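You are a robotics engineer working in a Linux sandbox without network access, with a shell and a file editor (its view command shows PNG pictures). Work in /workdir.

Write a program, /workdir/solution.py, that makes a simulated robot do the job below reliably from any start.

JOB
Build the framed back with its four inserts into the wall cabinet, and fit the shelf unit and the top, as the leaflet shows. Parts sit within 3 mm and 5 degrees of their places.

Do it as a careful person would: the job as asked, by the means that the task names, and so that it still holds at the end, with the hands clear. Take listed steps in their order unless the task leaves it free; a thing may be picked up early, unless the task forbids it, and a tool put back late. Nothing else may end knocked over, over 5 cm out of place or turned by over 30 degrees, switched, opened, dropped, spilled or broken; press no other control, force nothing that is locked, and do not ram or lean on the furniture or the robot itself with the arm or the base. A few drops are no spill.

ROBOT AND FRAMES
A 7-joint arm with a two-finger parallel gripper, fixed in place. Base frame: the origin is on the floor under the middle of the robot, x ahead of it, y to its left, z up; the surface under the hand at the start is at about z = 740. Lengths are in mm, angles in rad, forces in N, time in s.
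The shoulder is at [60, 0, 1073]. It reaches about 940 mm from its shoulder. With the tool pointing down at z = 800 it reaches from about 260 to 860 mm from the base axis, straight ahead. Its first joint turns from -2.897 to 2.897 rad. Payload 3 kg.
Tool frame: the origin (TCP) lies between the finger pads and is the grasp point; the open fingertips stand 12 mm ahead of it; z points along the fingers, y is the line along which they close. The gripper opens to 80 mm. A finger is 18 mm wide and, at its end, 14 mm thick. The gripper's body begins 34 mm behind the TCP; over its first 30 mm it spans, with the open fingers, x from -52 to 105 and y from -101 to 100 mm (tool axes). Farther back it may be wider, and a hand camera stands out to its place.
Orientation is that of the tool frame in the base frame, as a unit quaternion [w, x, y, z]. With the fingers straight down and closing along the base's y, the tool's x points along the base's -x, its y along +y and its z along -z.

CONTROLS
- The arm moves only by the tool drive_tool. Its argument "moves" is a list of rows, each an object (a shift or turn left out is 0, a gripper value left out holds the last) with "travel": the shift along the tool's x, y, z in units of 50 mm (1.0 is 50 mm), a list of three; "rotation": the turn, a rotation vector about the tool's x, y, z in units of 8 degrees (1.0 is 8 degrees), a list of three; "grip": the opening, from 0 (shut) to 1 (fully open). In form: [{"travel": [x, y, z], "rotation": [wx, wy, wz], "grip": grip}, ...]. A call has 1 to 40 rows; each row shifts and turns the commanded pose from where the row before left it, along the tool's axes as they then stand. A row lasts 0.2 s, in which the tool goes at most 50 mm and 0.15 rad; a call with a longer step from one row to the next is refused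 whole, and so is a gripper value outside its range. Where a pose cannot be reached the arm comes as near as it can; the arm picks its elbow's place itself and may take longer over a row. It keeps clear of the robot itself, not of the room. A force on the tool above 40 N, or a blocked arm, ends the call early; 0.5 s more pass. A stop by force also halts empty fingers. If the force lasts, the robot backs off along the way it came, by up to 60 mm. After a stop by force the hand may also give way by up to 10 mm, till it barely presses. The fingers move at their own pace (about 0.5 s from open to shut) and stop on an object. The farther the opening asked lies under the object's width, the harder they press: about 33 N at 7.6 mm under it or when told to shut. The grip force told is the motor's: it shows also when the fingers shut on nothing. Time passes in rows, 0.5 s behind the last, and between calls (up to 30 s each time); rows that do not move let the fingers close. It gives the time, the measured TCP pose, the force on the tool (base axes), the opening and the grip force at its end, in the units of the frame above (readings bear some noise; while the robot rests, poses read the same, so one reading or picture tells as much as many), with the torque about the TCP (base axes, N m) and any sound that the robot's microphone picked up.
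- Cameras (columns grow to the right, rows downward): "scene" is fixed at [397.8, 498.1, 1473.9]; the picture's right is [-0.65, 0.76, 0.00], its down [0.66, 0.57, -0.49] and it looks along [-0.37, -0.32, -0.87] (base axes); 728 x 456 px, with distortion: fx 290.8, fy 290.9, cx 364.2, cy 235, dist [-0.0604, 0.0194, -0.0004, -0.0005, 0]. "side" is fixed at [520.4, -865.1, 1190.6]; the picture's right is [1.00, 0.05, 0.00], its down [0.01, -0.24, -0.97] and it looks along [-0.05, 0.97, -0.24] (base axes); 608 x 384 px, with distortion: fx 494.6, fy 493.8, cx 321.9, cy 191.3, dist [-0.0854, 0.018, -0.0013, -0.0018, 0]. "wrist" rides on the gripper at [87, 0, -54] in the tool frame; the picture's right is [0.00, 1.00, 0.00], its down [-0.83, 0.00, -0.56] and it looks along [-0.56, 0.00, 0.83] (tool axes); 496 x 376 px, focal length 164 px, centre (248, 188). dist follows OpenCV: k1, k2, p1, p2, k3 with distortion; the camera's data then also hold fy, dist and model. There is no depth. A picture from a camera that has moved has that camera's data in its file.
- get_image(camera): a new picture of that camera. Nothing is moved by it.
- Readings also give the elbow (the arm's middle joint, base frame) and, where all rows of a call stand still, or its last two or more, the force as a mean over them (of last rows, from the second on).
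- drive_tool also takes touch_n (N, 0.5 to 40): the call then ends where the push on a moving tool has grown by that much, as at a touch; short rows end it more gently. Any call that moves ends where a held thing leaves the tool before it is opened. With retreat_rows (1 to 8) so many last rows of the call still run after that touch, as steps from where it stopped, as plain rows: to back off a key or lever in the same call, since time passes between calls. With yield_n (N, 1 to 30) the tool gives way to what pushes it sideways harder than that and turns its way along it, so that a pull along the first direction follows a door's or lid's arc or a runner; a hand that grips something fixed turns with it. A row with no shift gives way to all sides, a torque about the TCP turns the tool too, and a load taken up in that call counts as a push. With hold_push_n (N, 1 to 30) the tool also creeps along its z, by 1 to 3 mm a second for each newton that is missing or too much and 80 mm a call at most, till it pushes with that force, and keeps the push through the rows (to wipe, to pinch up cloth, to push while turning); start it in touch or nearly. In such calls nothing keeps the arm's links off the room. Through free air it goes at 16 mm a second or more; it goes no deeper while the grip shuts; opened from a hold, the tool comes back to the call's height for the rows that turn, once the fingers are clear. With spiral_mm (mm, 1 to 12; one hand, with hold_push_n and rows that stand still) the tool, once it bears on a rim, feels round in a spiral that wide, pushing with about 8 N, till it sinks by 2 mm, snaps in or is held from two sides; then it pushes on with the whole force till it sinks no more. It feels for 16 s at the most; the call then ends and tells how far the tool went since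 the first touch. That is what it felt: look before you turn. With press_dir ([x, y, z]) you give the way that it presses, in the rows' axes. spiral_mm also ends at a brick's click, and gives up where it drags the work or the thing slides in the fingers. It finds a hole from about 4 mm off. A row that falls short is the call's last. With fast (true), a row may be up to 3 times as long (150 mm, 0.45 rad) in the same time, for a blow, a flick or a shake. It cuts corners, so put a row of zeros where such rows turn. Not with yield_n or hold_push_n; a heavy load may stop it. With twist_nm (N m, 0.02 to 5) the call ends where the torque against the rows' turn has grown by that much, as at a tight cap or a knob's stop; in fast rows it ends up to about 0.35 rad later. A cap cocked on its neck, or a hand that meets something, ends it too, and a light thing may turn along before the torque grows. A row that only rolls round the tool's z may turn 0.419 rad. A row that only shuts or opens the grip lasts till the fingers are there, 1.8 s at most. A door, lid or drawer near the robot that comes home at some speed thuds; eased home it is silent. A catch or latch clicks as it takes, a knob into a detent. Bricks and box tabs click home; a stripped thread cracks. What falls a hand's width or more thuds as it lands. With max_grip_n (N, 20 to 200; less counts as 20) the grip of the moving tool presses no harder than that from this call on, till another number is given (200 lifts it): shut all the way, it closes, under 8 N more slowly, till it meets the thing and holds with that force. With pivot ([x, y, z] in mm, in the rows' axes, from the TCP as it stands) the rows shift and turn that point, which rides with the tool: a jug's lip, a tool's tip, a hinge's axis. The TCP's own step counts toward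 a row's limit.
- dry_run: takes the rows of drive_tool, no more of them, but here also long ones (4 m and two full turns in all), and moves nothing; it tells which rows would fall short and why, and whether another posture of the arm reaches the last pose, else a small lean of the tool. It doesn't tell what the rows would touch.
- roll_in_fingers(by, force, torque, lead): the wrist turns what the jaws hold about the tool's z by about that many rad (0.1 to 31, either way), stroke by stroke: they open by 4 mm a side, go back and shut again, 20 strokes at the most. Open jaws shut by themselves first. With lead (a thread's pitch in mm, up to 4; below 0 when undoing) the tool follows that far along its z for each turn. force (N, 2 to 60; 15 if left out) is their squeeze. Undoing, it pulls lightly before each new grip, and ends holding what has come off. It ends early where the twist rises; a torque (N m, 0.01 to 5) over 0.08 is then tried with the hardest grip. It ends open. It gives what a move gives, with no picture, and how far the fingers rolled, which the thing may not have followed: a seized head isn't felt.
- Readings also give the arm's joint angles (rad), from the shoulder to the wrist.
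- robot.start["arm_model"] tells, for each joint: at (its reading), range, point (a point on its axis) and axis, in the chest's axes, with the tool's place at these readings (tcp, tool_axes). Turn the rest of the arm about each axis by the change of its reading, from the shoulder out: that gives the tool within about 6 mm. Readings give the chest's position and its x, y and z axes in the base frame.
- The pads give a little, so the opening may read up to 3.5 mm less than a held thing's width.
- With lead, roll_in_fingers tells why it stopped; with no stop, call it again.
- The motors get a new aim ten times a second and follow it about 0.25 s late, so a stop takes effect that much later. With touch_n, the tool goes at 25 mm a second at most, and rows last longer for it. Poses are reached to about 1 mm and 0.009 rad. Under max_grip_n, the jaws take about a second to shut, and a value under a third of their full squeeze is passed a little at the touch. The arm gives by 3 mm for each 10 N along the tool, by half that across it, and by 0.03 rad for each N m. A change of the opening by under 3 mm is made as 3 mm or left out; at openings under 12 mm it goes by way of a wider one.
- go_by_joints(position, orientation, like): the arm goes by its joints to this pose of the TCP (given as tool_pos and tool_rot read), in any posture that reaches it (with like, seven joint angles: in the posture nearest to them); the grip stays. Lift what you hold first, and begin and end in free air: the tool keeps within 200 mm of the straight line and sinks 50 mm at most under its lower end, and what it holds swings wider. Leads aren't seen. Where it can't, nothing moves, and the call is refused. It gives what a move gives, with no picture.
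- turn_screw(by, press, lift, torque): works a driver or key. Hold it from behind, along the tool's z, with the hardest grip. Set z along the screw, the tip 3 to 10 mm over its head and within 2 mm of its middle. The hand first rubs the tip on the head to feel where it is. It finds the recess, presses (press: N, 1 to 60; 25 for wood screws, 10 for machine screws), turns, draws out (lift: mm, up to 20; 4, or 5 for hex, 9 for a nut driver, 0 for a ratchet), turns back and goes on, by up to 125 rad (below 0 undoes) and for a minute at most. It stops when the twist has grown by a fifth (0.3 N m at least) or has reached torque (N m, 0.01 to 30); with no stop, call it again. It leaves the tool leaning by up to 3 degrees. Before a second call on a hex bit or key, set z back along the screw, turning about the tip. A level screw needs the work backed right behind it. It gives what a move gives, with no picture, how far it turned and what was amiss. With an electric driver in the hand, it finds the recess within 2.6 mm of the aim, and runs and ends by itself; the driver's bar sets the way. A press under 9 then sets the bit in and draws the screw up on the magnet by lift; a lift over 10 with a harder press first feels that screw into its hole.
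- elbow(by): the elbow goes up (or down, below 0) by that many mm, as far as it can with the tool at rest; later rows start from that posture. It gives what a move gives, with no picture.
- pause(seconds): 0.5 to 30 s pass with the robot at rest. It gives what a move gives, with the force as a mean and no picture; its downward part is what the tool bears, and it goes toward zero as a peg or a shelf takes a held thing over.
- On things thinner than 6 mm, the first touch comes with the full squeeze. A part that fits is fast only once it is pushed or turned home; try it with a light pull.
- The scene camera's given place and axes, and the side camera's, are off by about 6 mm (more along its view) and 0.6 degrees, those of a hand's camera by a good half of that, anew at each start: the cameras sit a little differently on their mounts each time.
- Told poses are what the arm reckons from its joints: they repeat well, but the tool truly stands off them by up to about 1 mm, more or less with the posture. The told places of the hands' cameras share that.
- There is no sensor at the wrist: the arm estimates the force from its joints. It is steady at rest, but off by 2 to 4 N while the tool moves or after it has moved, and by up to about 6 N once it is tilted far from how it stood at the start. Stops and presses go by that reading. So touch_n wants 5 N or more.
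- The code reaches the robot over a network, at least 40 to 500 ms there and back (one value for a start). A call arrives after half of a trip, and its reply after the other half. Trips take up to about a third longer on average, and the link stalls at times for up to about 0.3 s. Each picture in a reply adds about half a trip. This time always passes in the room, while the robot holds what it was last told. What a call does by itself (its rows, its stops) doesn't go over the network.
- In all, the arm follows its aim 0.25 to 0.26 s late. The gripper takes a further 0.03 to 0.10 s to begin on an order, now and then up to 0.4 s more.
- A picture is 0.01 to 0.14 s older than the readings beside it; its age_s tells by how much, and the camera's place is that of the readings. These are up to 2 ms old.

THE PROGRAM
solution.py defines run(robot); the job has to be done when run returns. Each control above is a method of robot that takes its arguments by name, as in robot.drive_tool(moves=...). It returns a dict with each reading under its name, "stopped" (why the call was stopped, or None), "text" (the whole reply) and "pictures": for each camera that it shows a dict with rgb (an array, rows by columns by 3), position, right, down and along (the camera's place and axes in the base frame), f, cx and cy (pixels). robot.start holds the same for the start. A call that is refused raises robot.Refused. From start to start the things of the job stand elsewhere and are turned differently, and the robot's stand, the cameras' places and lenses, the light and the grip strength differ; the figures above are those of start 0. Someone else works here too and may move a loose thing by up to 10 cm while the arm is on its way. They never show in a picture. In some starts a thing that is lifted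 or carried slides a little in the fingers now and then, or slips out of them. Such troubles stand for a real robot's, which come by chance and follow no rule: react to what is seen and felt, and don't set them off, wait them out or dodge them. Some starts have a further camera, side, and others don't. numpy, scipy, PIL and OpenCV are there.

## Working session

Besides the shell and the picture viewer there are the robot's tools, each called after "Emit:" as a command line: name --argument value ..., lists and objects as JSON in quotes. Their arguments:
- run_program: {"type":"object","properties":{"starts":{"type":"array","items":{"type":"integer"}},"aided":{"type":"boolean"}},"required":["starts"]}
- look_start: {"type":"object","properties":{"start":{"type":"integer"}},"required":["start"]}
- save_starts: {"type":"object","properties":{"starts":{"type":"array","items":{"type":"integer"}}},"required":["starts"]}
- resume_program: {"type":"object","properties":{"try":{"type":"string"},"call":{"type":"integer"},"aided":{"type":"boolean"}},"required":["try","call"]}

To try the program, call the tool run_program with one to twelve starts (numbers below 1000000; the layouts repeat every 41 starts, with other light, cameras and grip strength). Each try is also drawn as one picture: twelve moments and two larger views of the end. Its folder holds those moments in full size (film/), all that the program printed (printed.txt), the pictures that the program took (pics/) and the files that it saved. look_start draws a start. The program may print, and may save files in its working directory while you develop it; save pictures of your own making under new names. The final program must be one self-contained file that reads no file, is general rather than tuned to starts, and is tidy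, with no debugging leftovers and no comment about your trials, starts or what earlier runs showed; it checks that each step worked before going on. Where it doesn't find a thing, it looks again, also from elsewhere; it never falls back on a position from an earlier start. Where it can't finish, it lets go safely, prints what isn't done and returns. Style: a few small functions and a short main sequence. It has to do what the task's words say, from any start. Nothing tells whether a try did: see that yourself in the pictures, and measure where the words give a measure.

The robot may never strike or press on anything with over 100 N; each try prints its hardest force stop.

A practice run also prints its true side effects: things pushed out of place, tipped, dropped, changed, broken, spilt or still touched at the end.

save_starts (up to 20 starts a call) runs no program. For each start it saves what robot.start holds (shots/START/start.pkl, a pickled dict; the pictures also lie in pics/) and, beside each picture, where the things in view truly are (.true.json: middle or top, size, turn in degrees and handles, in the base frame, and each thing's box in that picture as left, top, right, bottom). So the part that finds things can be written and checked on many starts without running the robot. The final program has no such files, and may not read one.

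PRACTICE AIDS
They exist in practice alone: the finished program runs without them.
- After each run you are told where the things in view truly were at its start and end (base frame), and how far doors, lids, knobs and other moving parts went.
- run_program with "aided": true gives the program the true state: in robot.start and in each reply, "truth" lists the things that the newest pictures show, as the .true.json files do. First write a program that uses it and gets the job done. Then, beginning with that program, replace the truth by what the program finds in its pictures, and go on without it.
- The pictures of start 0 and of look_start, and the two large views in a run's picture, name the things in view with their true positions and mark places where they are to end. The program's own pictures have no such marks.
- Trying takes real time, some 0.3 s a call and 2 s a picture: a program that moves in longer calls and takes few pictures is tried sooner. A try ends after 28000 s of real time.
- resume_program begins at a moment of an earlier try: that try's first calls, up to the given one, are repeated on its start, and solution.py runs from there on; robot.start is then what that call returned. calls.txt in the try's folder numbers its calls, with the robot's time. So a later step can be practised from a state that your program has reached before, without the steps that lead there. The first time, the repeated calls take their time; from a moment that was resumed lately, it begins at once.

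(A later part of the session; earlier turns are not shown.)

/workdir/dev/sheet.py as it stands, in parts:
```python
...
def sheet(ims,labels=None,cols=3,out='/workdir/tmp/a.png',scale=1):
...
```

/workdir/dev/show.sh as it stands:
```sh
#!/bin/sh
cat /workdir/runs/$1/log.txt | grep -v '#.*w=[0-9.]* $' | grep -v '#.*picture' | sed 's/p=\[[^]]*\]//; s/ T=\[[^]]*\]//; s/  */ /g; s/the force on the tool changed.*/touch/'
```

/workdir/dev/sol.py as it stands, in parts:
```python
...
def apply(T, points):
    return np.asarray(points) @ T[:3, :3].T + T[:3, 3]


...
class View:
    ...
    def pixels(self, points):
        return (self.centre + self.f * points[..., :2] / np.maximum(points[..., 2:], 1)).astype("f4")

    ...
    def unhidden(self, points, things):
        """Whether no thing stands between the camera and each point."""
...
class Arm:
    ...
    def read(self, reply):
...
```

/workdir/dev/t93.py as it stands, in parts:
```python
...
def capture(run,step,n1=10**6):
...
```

View /workdir/tmp/a.png

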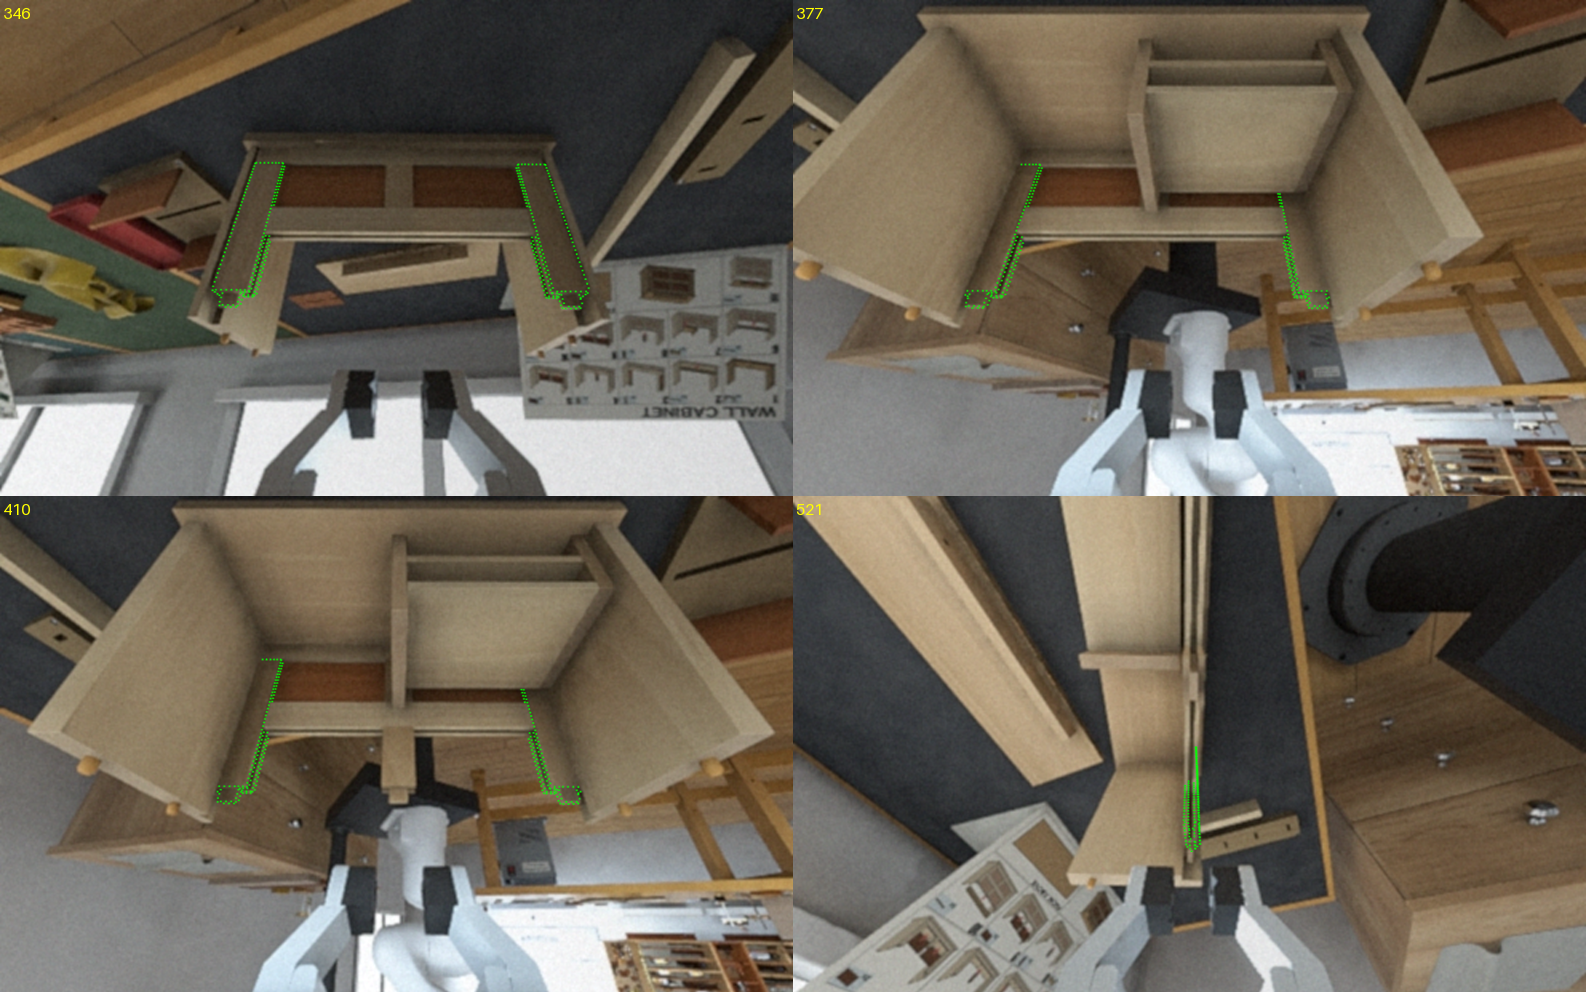

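```bash
cd /workdir/dev; cat > t95.py <<'E'
from t93 import *
def wire(v,things,z,box,cols):
    im=cv2.resize(v.image.clip(0,255).astype('u1'),None,fx=z,fy=z,interpolation=cv2.INTER_CUBIC)
    for t,col in zip(things,cols):
        P=apply(t.pose,t.shape.points+0.03*t.shape.outward); ok=v.unhidden(P,things)
        for p in v.pixels(apply(inv(v.camera),P[ok])): cv2.circle(im,(int((p[0]+.5)*z*16-8),int((p[1]+.5)*z*16-8)),12,col,-1,cv2.LINE_AA,4)
    return im[box[1]*z:box[3]*z,box[0]*z:box[2]*z]
run,step,which=sys.argv[1],int(sys.argv[2]),eval(sys.argv[3]); C=capture(run,step); ims=[];lab=[]
for k in which:
    c=C[k]; box=(232,225,272,330); z=7; T=[c['load']]+[t for t in c['scene'] if t.shape in (STILE,CARCASS)]
    ims+=[wire(c['view'],[],z,box,[]),wire(c['view'],T,z,box,[(0,255,255),(255,0,0),(0,255,0),(0,255,0)])]; lab+=[c['n']]*2
sheet(ims,lab,6)
E
python t95.py 035_start266 9 '[1,2,3,4,5,6]'
```

```text
(no output)
```

View /workdir/tmp/a.png

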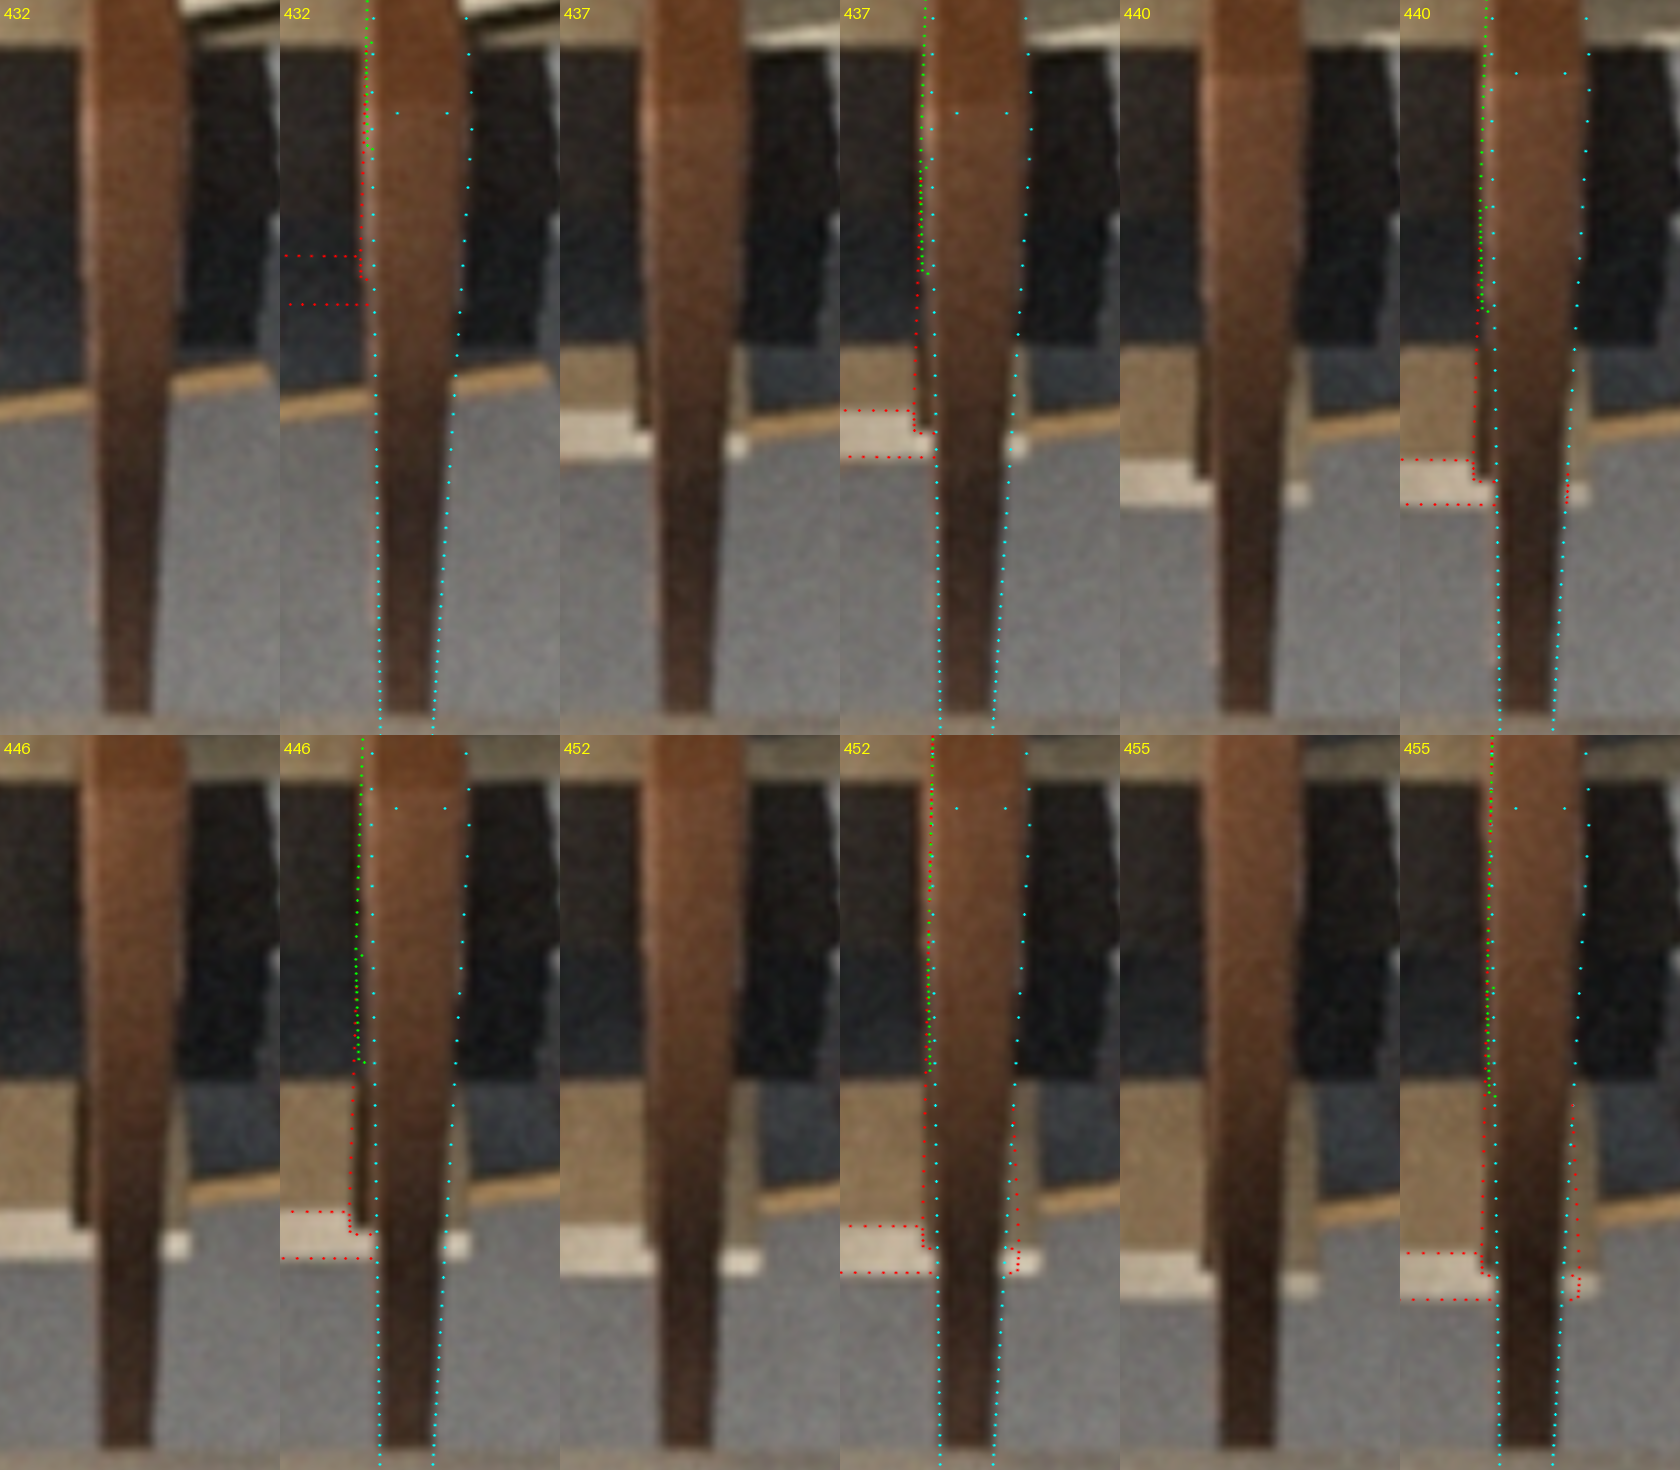

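```bash
cd /workdir/dev; cat > t96.py <<'E'
import glob,re,sys,collections,numpy as np
num=lambda s:[float(x) for x in re.findall(r'-?\d+\.?\d*',s)]
stat=collections.defaultdict(list); lag=collections.defaultdict(list)
for f in sorted(sum((glob.glob(f'/workdir/runs/{r}_*/log.txt') for r in sys.argv[1:]),[])):
    step=None; tries=[]; last=None; back=False; seq=[]
    L=open(f).read().split('\n')
    for i,l in enumerate(L):
        if l.startswith('STEP'): step=l[5:]; back=False
        if l.startswith(('! put back','! dropped','! stood','   shift')): back=True; tries=[]
        if l.startswith('   at '): m=re.findall(r'\[([^\]]*)\]',l); last=(num(m[0]),num(m[1]),'STOP' in l); seq.append(last)
        if l.startswith('   end') and not back and last:
            left=float(l.split()[-1]); retry='RETRY' in L[i+1]
            tries.append((last[0][1],left,round(last[1][2]-last[0][2],1),round(last[1][1],1)))
            if not retry:
                stat[step,last[0][2]].append((f.split('/')[3][4:],tries)); tries=[]
for k in sorted(stat,key=lambda k:(int((k[0] or '0').split()[0]),-k[1])):
    v=stat[k]; bad=[x for x in v if len(x[1])>1]
    if len(v)>3 or bad: print(k,len(v),'blocked',len(bad),'lag of passes',np.percentile([x[1][-1][2] for x in v],[50,90,100]).round(1))
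    for x in bad: print('      ',x)
E
python t96.py 030 033 035
```

```text
('0 bottom rail', 15.0) 17 blocked 0 lag of passes [0.2 0.5 0.7]
('0 bottom rail', 2.0) 17 blocked 0 lag of passes [0.1 0.5 0.7]
('0 bottom rail', -3.0) 17 blocked 0 lag of passes [3.  3.8 4.1]
('1 stile', 7.0) 32 blocked 0 lag of passes [-0.2  0.2  0.5]
('1 stile', -3.0) 32 blocked 0 lag of passes [3.1 3.5 3.8]
('2 stile', 7.0) 31 blocked 0 lag of passes [-0.3  0.3  1.8]
('2 stile', -3.0) 30 blocked 0 lag of passes [2.9 3.3 3.4]
('3 muntin', -3.0) 31 blocked 0 lag of passes [2.8 3.5 4. ]
('4 insert', 145.0) 29 blocked 2 lag of passes [0.1 0.4 0.5]
       ('start220', [(0.0, 152.4, 3.8, 1.3), (-0.9, 145.3, 0.1, -0.9)])
       ('start224', [(0.0, 149.0, 3.3, 0.7), (-0.9, 145.1, -0.4, -0.6)])
('4 insert', 70.0) 29 blocked 0 lag of passes [-0.1  0.4  1. ]
('4 insert', 59.0) 29 blocked 0 lag of passes [0.  0.5 0.8]
('4 insert', -3.0) 28 blocked 0 lag of passes [2.6 2.9 3.6]
('5 insert', 145.0) 29 blocked 1 lag of passes [-0.2  0.5  0.9]
       ('start215', [(0.0, 151.0, 2.8, 1.1), (-0.9, 145.1, -0.2, -0.7)])
('5 insert', 70.0) 29 blocked 0 lag of passes [0.  0.6 0.8]
('5 insert', 59.0) 29 blocked 0 lag of passes [0.1 0.5 0.8]
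('5 insert', -3.0) 29 blocked 0 lag of passes [2.5 3.2 3.4]
('6 middle rail', 55.0) 28 blocked 1 lag of passes [0.  0.4 0.5]
       ('start77', [(0.0, 68.8, 0.2, 0.6), (-0.9, 63.5, 0.2, -0.6), (0.7, 61.9, -0.5, 0.7), (-0.4, 59.2, -0.3, 0.3), (-0.4, 62.4, -0.5, -0.6), (-1.7, 55.0, -0.9, -1.4)])
('6 middle rail', -3.0) 28 blocked 1 lag of passes [3.4 3.8 4.2]
       ('start77', [(0.0, 5.3, 0.0, 0.7), (-0.9, 0.5, 2.7, -0.6)])
('7 shelf unit', -3.0) 22 blocked 0 lag of passes [3.1 3.4 3.8]
('8 muntin', -3.0) 23 blocked 0 lag of passes [3.1 3.6 3.7]
('9 insert', 70.0) 23 blocked 0 lag of passes [-0.1  0.3  0.5]
('9 insert', 59.0) 23 blocked 2 lag of passes [0.2 0.6 2.3]
       ('start211', [(0.0, 62.6, 3.2, -1.1), (-0.9, 61.8, 2.8, -1.4), (0.7, 59.0, -0.6, 0.9)])
       ('start266', [(0.0, 63.7, 3.0, 0.3), (-0.9, 62.2, 3.1, -0.2), (0.7, 60.6, 1.4, 1.6)])
('9 insert', -3.0) 22 blocked 0 lag of passes [2.2 2.4 3. ]
('10 insert', 70.0) 21 blocked 0 lag of passes [0.2 0.7 0.8]
('10 insert', 59.0) 21 blocked 3 lag of passes [0.3 0.6 0.7]
       ('start207', [(0.0, 63.9, 4.6, 0.3), (-0.9, 64.1, 4.7, -1.0), (0.7, 59.0, -0.5, 1.1)])
       ('start215', [(0.0, 64.9, 3.4, 1.0), (-0.9, 64.4, 3.9, -0.8), (0.7, 65.3, 5.3, 1.2), (-0.4, 59.5, 0.0, -0.1)])
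       ('start276', [(0.0, 61.5, 1.9, -0.3), (-0.9, 61.5, 2.0, -1.3), (0.7, 59.0, -0.2, 0.3)])
('10 insert', -3.0) 21 blocked 0 lag of passes [2.1 2.6 3.1]
('11 top rail', 15.0) 22 blocked 1 lag of passes [0.2 0.4 0.6]
       ('start205', [(0.5, 19.6, -0.5, 0.4), (-0.4, 15.7, 0.3, -0.1)])
('11 top rail', 6.0) 22 blocked 2 lag of passes [0.2 0.8 1.6]
       ('start221', [(0.0, 8.8, 0.8, 0.6), (-0.9, 6.4, 0.3, -1.0)])
       ('start268', [(0.0, 11.8, 1.2, 0.6), (-0.9, 8.4, 1.5, -1.4), (0.7, 7.6, 0.3, 1.0)])
('11 top rail', -3.0) 22 blocked 0 lag of passes [2.9 3.4 4.3]
('12 top', -3.0) 19 blocked 0 lag of passes [3.2 3.7 4.1]
```

```bash
cd /workdir/dev; for x in "033_start211 9" "033_start207 10" "033_start215 10" "035_start276 10" "033_start220 4" "033_start224 4" "033_start215 5"; do set -- $x; echo "== $x"; ./show.sh $1 | awk "/STEP $2 /{f=1;next} /STEP/{f=0} f" | grep -E "hold|slip|RETRY|at \[.* (59|145)\. |end" | cut -c1-110 | head -22; done 2>&1 | grep -v "left \(6[89]\|70\|-\)" | head -130
```

```text
== 033_start211 9
 hold insert 1.5 [ 15. 0. -46. 0. 0. 0.] [0. 0. 0. 0. 0. 0.]
 slip [ 0.25 -0.4 ] 0.56 0.81 +0.00
 slip [ 0.25 -0.4 ] 0.59 0.71 +0.00
 at [ 0.5 0. 59. 0. 0. 0. ] [-0.04 -1.11 62.23 -0.13 -0.51 -0. ] 
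 slip [-0.5 -1. ] 0.34 0.25 +0.09
 end [-0.48 -0.76 62.12 -0.06 -0.43 0.03] left 62.6
 RETRY
 at [ 0.5 -0.9 59. 0. 0. 0. ] [ 0.67 -1.37 61.83 -0.01 -0.45 0.03] 
 slip [ 0.25 -0.8 ] 0.37 0.25 +0.02
 end [ 1.12 -1.21 61.36 0.07 -0.42 0.08] left 61.8
 RETRY
 at [ 0.5 0.7 59. 0. 0. 0. ] [ 0.86 0.94 58.44 0.17 0.02 0.15] 
 end [ 0.89 0.99 58.92 0.27 0.07 0.18] left 59.0
== 033_start207 10
 hold insert 0.0 [ -0. 0. -46. 0. 0. 0.] [0. 0. 0. 0. 0. 0.]
 slip [-0.5 -0.2] 0.50 0.76 +0.00
 slip [-0.5 -0.2] 0.50 0.68 +0.00
 end [ 0.2 0.39 70.88 0.12 -0.09 0.06] left 71.0
 at [ 0.5 0. 59. 0. 0. 0. ] [ 0.9 0.28 63.58 0.05 -0.16 -0.14] STOP
 slip [ 0. -0.6] 0.56 0.25 +0.01
 end [ 1.03 0.2 63.63 0.02 -0.29 -0.03] left 63.9
 RETRY
 at [ 0.5 -0.9 59. 0. 0. 0. ] [ 0.42 -0.97 63.72 -0.11 -0.1 -0.14] STOP
 slip [-0.5 -0.4] 0.62 0.25 +0.08
 end [-0.05 -1.26 63.84 0.12 -0.27 -0.06] left 64.1
 RETRY
 at [ 0.5 0.7 59. 0. 0. 0. ] [ 0.62 1.1 58.54 0.12 -0.05 0.44] 
 end [ 0.84 0.92 58.88 0.01 -0.15 0.35] left 59.0
 end [0.26 0.84 0.08 0.26 0.22 0.27] left 0.3
== 033_start215 10
 hold insert 0.0 [ -0. 0. -46. 0. 0. 0.] [0. 0. 0. 0. 0. 0.]
 slip [ 0.5 -0.6] 0.56 0.50 +0.01
 slip [ 0.25 -0.4 ] 0.56 0.65 +0.01
 at [ 0.5 0. 59. 0. 0. 0. ] [ 0.95 1. 62.41 0.36 -0.54 0.42] 
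 slip [ 0.5 -1.6] 0.62 0.25 +0.18
 end [ 1.67 0.55 62.67 -0.14 -2.18 -0.31] left 64.9
 RETRY
 at [ 0.5 -0.9 59. 0. 0. 0. ] [ 0.35 -0.81 62.86 0.03 -0.6 0.08] STOP
 slip [ 0. -1.4] 0.62 0.25 +0.21
 end [ 1.38 -2.95 63.1 -1.24 -1.27 -0.58] left 64.4
 RETRY
 at [ 0.5 0.7 59. 0. 0. 0. ] [ 0.64 1.2 64.26 0.04 0.07 -0.12] STOP
 slip [ 0. -0.4] 0.58 0.25 +0.01
 end [ 0.4 2.85 64.7 1.08 0.59 -0.03] left 65.3
 RETRY
 at [ 1.5 -0.4 59. 0. 0. 0. ] [ 1.47 -0.14 59.01 -0.1 0.36 -0.04] 
 end [ 0.88 -0.33 59.03 -0.02 0.47 -0.05] left 59.5
== 035_start276 10
 hold insert 0.0 [ -0. 0. -46. 0. 0. 0.] [0. 0. 0. 0. 0. 0.]
 slip [-20. -0.4] 0.59 0.63 +0.43
 slip [0. 0.] 0.60 0.61 -0.00
 at [ 0.5 0. 59. 0. 0. 0. ] [ 0.25 -0.27 60.94 -0.15 -0.24 0.04] 
 slip [-0.25 0. ] 0.65 0.25 -0.00
 end [ 0.09 -0.27 61.35 0.02 -0.17 0.15] left 61.5
 RETRY
 at [ 0.5 -0.9 59. 0. 0. 0. ] [ 0.18 -1.26 61.05 -0.05 -0.24 0.04] 
 slip [ 0.75 -1.2 ] 0.65 0.43 -0.02
 end [-0.08 -0.99 61.32 0.34 -0.2 0.13] left 61.5
 RETRY
 at [ 0.5 0.7 59. 0. 0. 0. ] [ 0.76 0.31 58.83 -0.13 0.11 -0. ] 
 end [ 0.94 0.59 58.86 -0.23 0.08 0.32] left 59.0
== 033_start220 4
 hold insert 3.6 [ 15. 0. -46. 0. -12. 0.] [0. 0. 0. 0. 0. 0.]
 slip [ 0.5 -1. ] 0.69 0.64 +0.00
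 slip [ 0. -0.4] 0.67 0.53 +0.00
 at [ 2. 0. 145. 0. 0. 0.] [ 1.67 1.26 148.84 -0.01 0.66 -0.22] 
 slip [ 0.75 -2.4 ] 0.67 0.75 +0.14
 end [ 0.12 1.14 149.42 -0.13 2.93 -0.27] left 152.4
 RETRY
 at [ 2. -0.9 145. 0. 0. 0. ] [ 1.92 -0.9 145.09 0.09 0.04 -0.12] 
 end [ 2.26 -0.47 145.2 0.1 0.06 -0.19] left 145.3
 at [-1. 0. 59. 0. 0. 0.] [-0.82 0.45 58.53 0.14 -0.08 -0.08] 
 end [-0.67 0.55 58.75 0.47 -0.06 -0.07] left 58.8
 end [ 0.64 -0.06 1.06 0.16 0.12 -0.05] left 1.2
== 033_start224 4
 hold insert 3.3 [ 15. 0. -46. 0. -12. 0.] [0. 0. 0. 0. 0. 0.]
 slip [ 0.75 -1. ] 0.70 0.45 -0.00
 slip [ 0.25 -0.4 ] 0.71 0.56 -0.00
 at [ 2. 0. 145. 0. 0. 0.] [ 2.44 0.72 148.3 0.11 0.44 -0.06] STOP
 slip [ 0.75 -1.8 ] 0.71 0.62 +0.02
 end [ 1.38 1.06 148.79 0.32 0.17 -0.01] left 149.0
 RETRY
 at [ 2. -0.9 145. 0. 0. 0. ] [ 1.67 -0.62 144.62 -0.29 -0.11 -0.08] 
 end [ 1.73 -0.61 145.05 -0.2 -0.07 -0.05] left 145.1
 at [-1. 0. 59. 0. 0. 0.] [-0.88 0.41 58.44 -0.02 -0.68 -0.06] 
 end [-0.91 0.63 58.51 0.24 -0.55 0.05] left 59.1
== 033_start215 5
 hold insert 3.5 [ 15. 0. -46. 0. 0. 0.] [0. 0. 0. 0. 0. 0.]
 slip [ 0.5 -0. ] 0.59 0.65 +0.00
 slip [ 0. -0.4] 0.56 0.65 -0.01
 at [ -2. 0. 145. 0. 0. 0.] [ -2.73 1.13 147.8 0.15 -0.63 0.08] 
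 slip [ 0.25 -2.2 ] 0.64 0.76 +0.34
 end [ -0.59 1.53 148.3 0.4 -2.71 0.02] left 151.0
 RETRY
 at [ -2. -0.9 145. 0. 0. 0. ] [ -1.65 -0.65 144.83 -0.15 0.06 0.04] 
 end [ -1.7 -0.81 144.95 -0.18 0.12 0.04] left 145.1
 at [ 1. 0. 59. 0. 0. 0.] [ 0.36 -0.01 59.35 0.15 -0.11 -0.08] 
 end [ 0.56 0.28 59.84 0.04 -0.09 0.02] left 59.9
 end [-0.23 0.71 0.31 0.01 -0.17 0.01] left 0.5
```

```bash
cd /workdir/dev; ./show.sh 035_start278 | awk '/STEP 2 /{f=1} f' | grep -v "^ stile\|travel" | cut -c1-130 | awk 'NR<62'; echo ...;  ./show.sh 035_start278 | awk '/put back/{f=1} f' | grep -v "^ stile\|travel" | cut -c1-130 | head -90
```

```text
STEP 2 stile
 hold stile 6.1 [ 12. 0. -156. 0. 0. 0.] [0. 0. 0. 0. 0. 0.]
 watch [('top rail', 0.98)]
 far fit 0.85 [-0.17 -0.12 0.15 0.09 0.01 -0.05]
 near fit 0.88 [ 0.03 0.04 0.04 0.03 0.01 -0.02]
 gripped 11.4 [-0.24 -0.34 -0.18 -0.09 0.07 0.25]
 slip [-0.25 -0. ] 0.51 0.54 +0.00
 held [-0. 0.32 0. 0.13 0. -0.01]
 fit carcass 0.79 [ 0.37 0.11 -0.07 -0. -0. 0.03] 0.79 [ 0.4 0.11 -0.13 -0. -0. 0.03]
 slip [0.25 0.6 ] 0.34 0.34 +0.01
 held [-0. -0.33 0. -0.1 0. -0.04]
 fit carcass 0.90 [-0.21 -0.21 -0.28 0. -0. -0.06] 0.90 [-0.21 -0.21 -0.27 0. -0. -0.07]
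 at [-3. 0. 18. 0. 0. 0.] [-3.06 -0.12 18.15 -0.26 -0.05 -0.08] 
 at [-3. 0. 15. 0. 0. 0.] [-3.07 0.16 14.55 -0.26 -0.05 -0.08] 
 at [-3. 0. 7. 0. 0. 0.] [-3.21 -0.02 8.75 -0.26 -0.05 -0.23] 
 held [ 0. -0.37 0. -0.17 0. 0.06]
 fit carcass 0.92 [-0.2 -0.05 0.55 0. -0. 0.02] 0.91 [-0.22 -0.08 0.68 0. -0. 0.03]
 end [-3.04 0.01 8.21 -0.35 -0.08 -0.07] left 8.3
 at [1. 0. 7. 0. 0. 0.] [-0.09 0.86 8.24 -0.06 0.24 -0.03] 
 #140 drive t=254.7 F=[0.4, -1.6, -0.6] w=11.4 stopped in row 3: touch
 at [ 0.5 0. -3. 0. 0. 0. ] [-0.22 1.14 8.13 0.05 0.29 -0.03] STOP
 #142 drive t=259.4 F=[-1.0, -1.5, 2.6] w=11.8 stopped in row 4: touch
 at [ 0.5 0. -3. 0. 0. 0. ] [ 0.74 1.55 7.98 0.04 0.03 -0.03] STOP
 held [-0. -1.19 0. -0.42 0. -0. ]
 fit carcass 0.91 [ 0.25 -0.13 0.11 0. -0. 0.17] 0.91 [ 0.23 -0.19 0.19 0. -0. 0.22]
 end [ 0.19 0.04 7.86 -0.32 0.08 -0.22] left 7.9
 RETRY
 at [ 1. -0.9 14.92 0. 0. 0. ] [ 1.45 -1.33 14.75 -0.1 -0.34 -0.21] 
 at [ 1. -0.9 11.92 0. 0. 0. ] [ 1.37 -0.43 11.96 0.05 -0.4 -0.21] 
 at [ 1. -0.9 7. 0. 0. 0. ] [ 1.75 -0.91 7.96 0.05 -0.4 -0.21] 
 #149 drive t=266.6 F=[3.1, 0.8, -1.2] w=11.4 stopped in row 2: touch
 at [ 0.5 -0.9 -3. 0. 0. 0. ] [ 1.56 -0.76 7.85 -0.1 -0.34 -0.21] STOP
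 #151 drive t=271.2 F=[0.9, -1.2, -1.5] w=11.4 stopped in row 3: touch
 at [ 0.5 -0.9 -3. 0. 0. 0. ] [ 1.14 -0.16 7.54 0.01 -0.3 -0. ] STOP
 held [-0. 0.04 -0. 0.01 0. 0.03]
 fit carcass 0.93 [ 0.2 -0.03 -0.12 0. -0. -0. ] 0.94 [ 0.32 0.09 -0.3 0. -0. -0.03]
 end [ 1.23 -0.84 7.66 0.07 -0.29 0.06] left 7.7
 RETRY
 at [ 1. 0.7 14.74 0. 0. 0. ] [ 0.27 -0.72 14.88 -0.17 0.12 0.04] 
 at [ 1. 0.7 11.74 0. 0. 0. ] [ 0.5 -0.16 11.69 -0.28 0.07 0.04] 
 at [1. 0.7 7. 0. 0. 0. ] [ 0.56 0.49 7.68 -0.17 0.12 0.04] 
 #158 drive t=278.4 F=[0.4, -0.3, -0.4] w=11.4 stopped in row 3: touch
 at [ 0.5 0.7 -3. 0. 0. 0. ] [ 0.62 0.13 7.59 -0.28 0.07 0.04] STOP
 #160 drive t=283.1 F=[-1.5, 0.0, -1.2] w=11.4 stopped in row 3: touch
 at [ 0.5 0.7 -3. 0. 0. 0. ] [ 0.21 1.01 7.45 -0.11 0.27 0.04] STOP
 held [-0. -0.32 0. -0.12 0. -0.03]
 fit carcass 0.88 [ 0.6 -0.75 -0.27 0. -0. 0.23] 0.91 [ 0.56 -0.89 -0.23 0. -0. 0.32]
 end [-0.82 0.34 7.73 -0.19 0.23 -0.22] left 7.8
 RETRY
 at [ 2. -0.4 14.8 0. 0. 0. ] [ 1.88 -0.1 14.92 -0. -0.25 0.03] 
 at [ 2. -0.4 11.8 0. 0. 0. ] [ 2.83 -0.15 11.41 0.1 -0.21 -0.08] 
 at [ 2. -0.4 7. 0. 0. 0. ] [ 2.81 -0.47 7.62 -0. -0.25 -0.23] 
 #167 drive t=290.6 F=[-0.3, -0.9, -1.2] w=11.8 stopped in row 3: touch
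 at [ 1.5 -0.4 -3. 0. 0. 0. ] [ 2.16 -0.26 7.5 -0.05 -0.15 -0.23] STOP
 #169 drive t=295.5 F=[0.8, 0.1, -0.9] w=11.8 stopped in row 4: touch
 at [ 1.5 -0.4 -3. 0. 0. 0. ] [ 2.42 0.89 7.3 0.31 -0.12 0.18] STOP
 held [-0. -0.97 0. -0.36 0. -0.03]
 fit carcass 0.94 [ 0.57 -1.33 -0.35 0. -0. 0.27] 0.95 [ 0.38 -1.68 -0.02 0. -0. 0.44]
 end [ 0.9 0.12 7.65 -0. -0.17 -0.06] left 7.7
 RETRY
 at [ 0. -0.4 14.7 0. 0. 0. ] [-0.85 -1.03 15.18 -0.19 0.2 -0.01] 
...
! put back
 slip [-0.25 3. ] 0.57 0.40 +0.07
 held [-0. 0.44 0. 0.26 0. -0.05]
 slip [-0.25 3. ] 0.55 0.47 +0.08
 held [-0. 0.04 0. -0. 0. -0.01]
 at [ 0. 0. 18. 0. 0. 0.] [-0.39 0.35 18.04 -0. 0.02 -0.07] 
 at [ 0. 0. 15. 0. 0. 0.] [-0.03 -0.15 15.24 -0. 0.02 -0.07] 
 #219 drive t=375.8 F=[-1.2, -1.6, 1.0] w=11.4 stopped in row 3: touch
 at [ 0. 0. -3. 0. 0. 0.] [-0.67 0.21 11.74 -0. 0.02 -0.07] STOP
 #221 drive t=380.5 F=[-1.8, -0.9, -0.2] w=11.4 stopped in row 3: touch
 at [ 0. 0. -3. 0. 0. 0.] [-0.81 0.35 11.54 -0. 0.02 -0.07] STOP
 held [ 0. 1.65 0.01 0.62 0. -0.04]
 end [-0.28 -1.82 11.55 -0.5 0.08 -0.07] left 11.6
 RETRY
 at [ 0. -0.9 18.62 0. 0. 0. ] [ 0.48 -1.92 18.08 -0.1 0.24 -0.12] 
 at [ 0. -0.9 15.62 0. 0. 0. ] [ 0.2 -1.21 15.58 -0.1 0.24 -0.12] 
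 #227 drive t=386.6 F=[-1.0, -1.2, 0.1] w=11.4 stopped in row 4: touch
 at [ 0. -0.9 -3. 0. 0. 0. ] [ 0.2 -1.07 11.48 -0.1 0.24 -0.12] STOP
 #229 drive t=391.3 F=[-0.3, -0.8, -0.5] w=11.8 stopped in row 3: touch
 at [ 0. -0.9 -3. 0. 0. 0. ] [ 0.11 -0.25 11.36 0.2 0.12 -0.12] STOP
 held [-0. 1.82 0.01 0.68 0. -0.01]
 end [ 0.05 -2.02 11.38 -0.5 0.04 -0.01] left 11.4
 RETRY
 at [ 0. 0.7 18.44 0. 0. 0. ] [ 0.92 0.31 17.43 0.01 -0.18 0.29] 
 at [ 0. 0.7 15.44 0. 0. 0. ] [ 0.64 1.29 15.03 0.01 -0.18 0.33] 
 #235 drive t=397.2 F=[1.6, -0.1, 0.7] w=11.8 stopped in row 3: touch
 at [ 0. 0.7 -3. 0. 0. 0. ] [ 0.07 1.43 11.13 0.01 -0.18 0.33] STOP
 #237 drive t=401.9 F=[0.2, -2.0, 2.7] w=11.8 stopped in row 3: touch
 at [ 0. 0.7 -3. 0. 0. 0. ] [ 0.19 0.72 11.32 -0.09 -0.22 0.33] STOP
 held [-0. 0.42 -0. 0.18 0. -0.02]
 end [ 0.33 0.54 11.33 -0.17 -0.21 0.32] left 11.4
 RETRY
 at [ 1. -0.4 18.4 0. 0. 0. ] [ 1.98 -0.98 17.84 -0.16 -0.17 -0.18] 
 at [ 1. -0.4 15.4 0. 0. 0. ] [ 0.85 -0.7 14.94 -0.16 -0.17 -0.18] 
 #243 drive t=407.8 F=[0.4, -1.5, 3.2] w=11.8 stopped in row 4: touch
 at [ 1. -0.4 -3. 0. 0. 0. ] [ 0.43 -0.27 11.14 -0.16 -0.17 -0.18] STOP
 #245 drive t=412.6 F=[0.0, -2.6, 1.2] w=11.8 stopped in row 4: touch
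 at [ 1. -0.4 -3. 0. 0. 0. ] [-1.74 0.48 11.27 -0.17 0.44 -0.17] STOP
 held [-0. 0.18 -0. 0.07 0. -0.04]
 end [ 0.25 0.3 11.13 -0. -0.04 -0.17] left 11.1
 RETRY
 at [-1. -0.4 18.14 0. 0. 0. ] [ 0.59 -1.26 17.72 -0.03 -0.09 -0.15] 
 at [-1. -0.4 15.14 0. 0. 0. ] [-0.61 -0.77 15.12 -0.03 -0.09 -0.15] 
 #251 drive t=418.6 F=[-1.4, -0.8, -2.3] w=11.8 stopped in row 3: touch
 at [-1. -0.4 -3. 0. 0. 0. ] [-1.23 -0.53 10.85 0.04 0.06 -0.15] STOP
 #253 drive t=423.2 F=[1.8, -1.0, 1.7] w=11.8 stopped in row 3: touch
 at [-1. -0.4 -3. 0. 0. 0. ] [-0.77 -0.79 10.69 -0.09 -0.24 -0.15] STOP
 held [-0. 0. 0. 0.01 0. -0.03]
 end [-0.81 -0.43 10.71 -0.05 -0.23 -0.17] left 10.8
 RETRY
 at [ 0. -1.7 17.77 0. 0. 0. ] [ 0.31 -0.86 17.76 0.44 -0.02 0.16] 
 at [ 0. -1.7 14.77 0. 0. 0. ] [ 0.57 -0.89 14.23 0.37 -0.17 0.16] 
 #259 drive t=429.1 F=[-0.2, -1.1, -1.0] w=11.8 stopped in row 3: touch
 at [ 0. -1.7 -3. 0. 0. 0. ] [ 0.51 -1.52 10.63 0.37 -0.17 0.16] STOP
 #261 drive t=433.9 F=[0.1, -2.0, -1.0] w=11.8 stopped in row 4: touch
 at [ 0. -1.7 -3. 0. 0. 0. ] [-0.09 -1.65 10.36 0.18 -0. 0.27] STOP
 held [-0. -0.07 0. -0.02 0. -0.02]
 end [-0.21 -1.46 10.31 0.22 0. 0.16] left 10.3
 RETRY
 at [ 2.5 0. 17.34 0. 0. 0. ] [ 2.84 -0.59 17.11 0.2 -0. 0.12] 
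 at [ 2.5 0. 14.34 0. 0. 0. ] [ 2.27 0.38 14.61 0.21 -0. 0.23] 
 #267 drive t=439.9 F=[0.6, 0.2, 2.3] w=11.8 stopped in row 3: touch
 at [ 2.5 0. -3. 0. 0. 0. ] [ 1.85 0.38 10.31 0.21 -0. 0.23] STOP
 #269 drive t=444.7 F=[0.8, -0.4, -0.7] w=11.8 stopped in row 4: touch
 at [ 2.5 0. -3. 0. 0. 0. ] [ 1.01 0.15 9.76 -0.14 0.23 -0.13] STOP
 held [-0. -1.49 0.01 -0.56 0. -0.03]
 end [ 1.81 0.59 9.91 0.39 0.18 -0.19] left 10.0
 RETRY
 at [-2.5 0. 16.99 0. 0. 0. ] [-1.46 -0.86 17.04 -0.06 -0.1 -0.21] 
 at [-2.5 0. 13.99 0. 0. 0. ] [-1.96 -0.48 13.86 -0.11 0.01 -0.21] 
 #275 drive t=451.0 F=[2.5, 0.1, 0.8] w=11.8 stopped in row 4: touch
 at [-2.5 0. -3. 0. 0. 0. ] [-2.31 -0.41 9.96 -0.11 0.01 -0.21] STOP
 #277 drive t=455.8 F=[0.9, -2.1, -0.9] w=11.8 stopped in row 4: touch
 at [-2.5 0. -3. 0. 0. 0. ] [-3.08 -0.36 9.34 -0.06 -0.1 -0.21] STOP
 held [-0. 0.68 -0. 0.23 0. 0. ]
 end [-2.66 -0.55 9.41 -0.31 -0.01 -0.11] left 9.4
 RETRY
 #281 drive t=459.7 F=[-0.3, -1.2, 1.5] w=11.8 stopped in row 5: touch
 fit carcass 0.85 [-0.03 0.27 0.28 0. -0. 0.07] 0.85 [-0.04 0.28 0.3 0. -0. 0.07]
 hold stile 5.3 [ 12. 0. -143. 0. -12. 0.] [0. 0. 0. 0. 0. 0.]
 watch [('middle rail', 0.98)]
 far fit 0.03 [ 0.07 -0.2 0.01 0.03 -0.01 0.08]
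 watch [('carcass', 0.69), ('top', 0.85), ('middle rail', 0.92), ('top rail', 0.98)]
! found again stile [-17.06 22.74 24.57 -83.29 65.16 -63.24] [ 0.09 -0.99 -0.14]
! measured stile [-16.62 22.88 22.4 -77.97 69.38 -58.13] [-0.03 -0.99 -0.14]
 shift stile -0.8 [ -0. -10.75 -83. -54.34 -54.34 -77.6 ] [0. 0. 0. 0. 0. 0.] [142.14 6.65 77.36 6.21 -59.77 -5.82] 50
 watch [('middle rail', 0.97), ('top rail', 0.94), ('stile', 0.93)]
 far fit 0.93 [-0.15 -0.21 0.01 -0.01 -0.03 -0.01]
 near fit 0.97 [ 0.1 -0.2 -0.21 0.01 0.02 0. ]
 gripped 27.4 [0.34 0.27 0.06 0.05 0.23 0.04]
```

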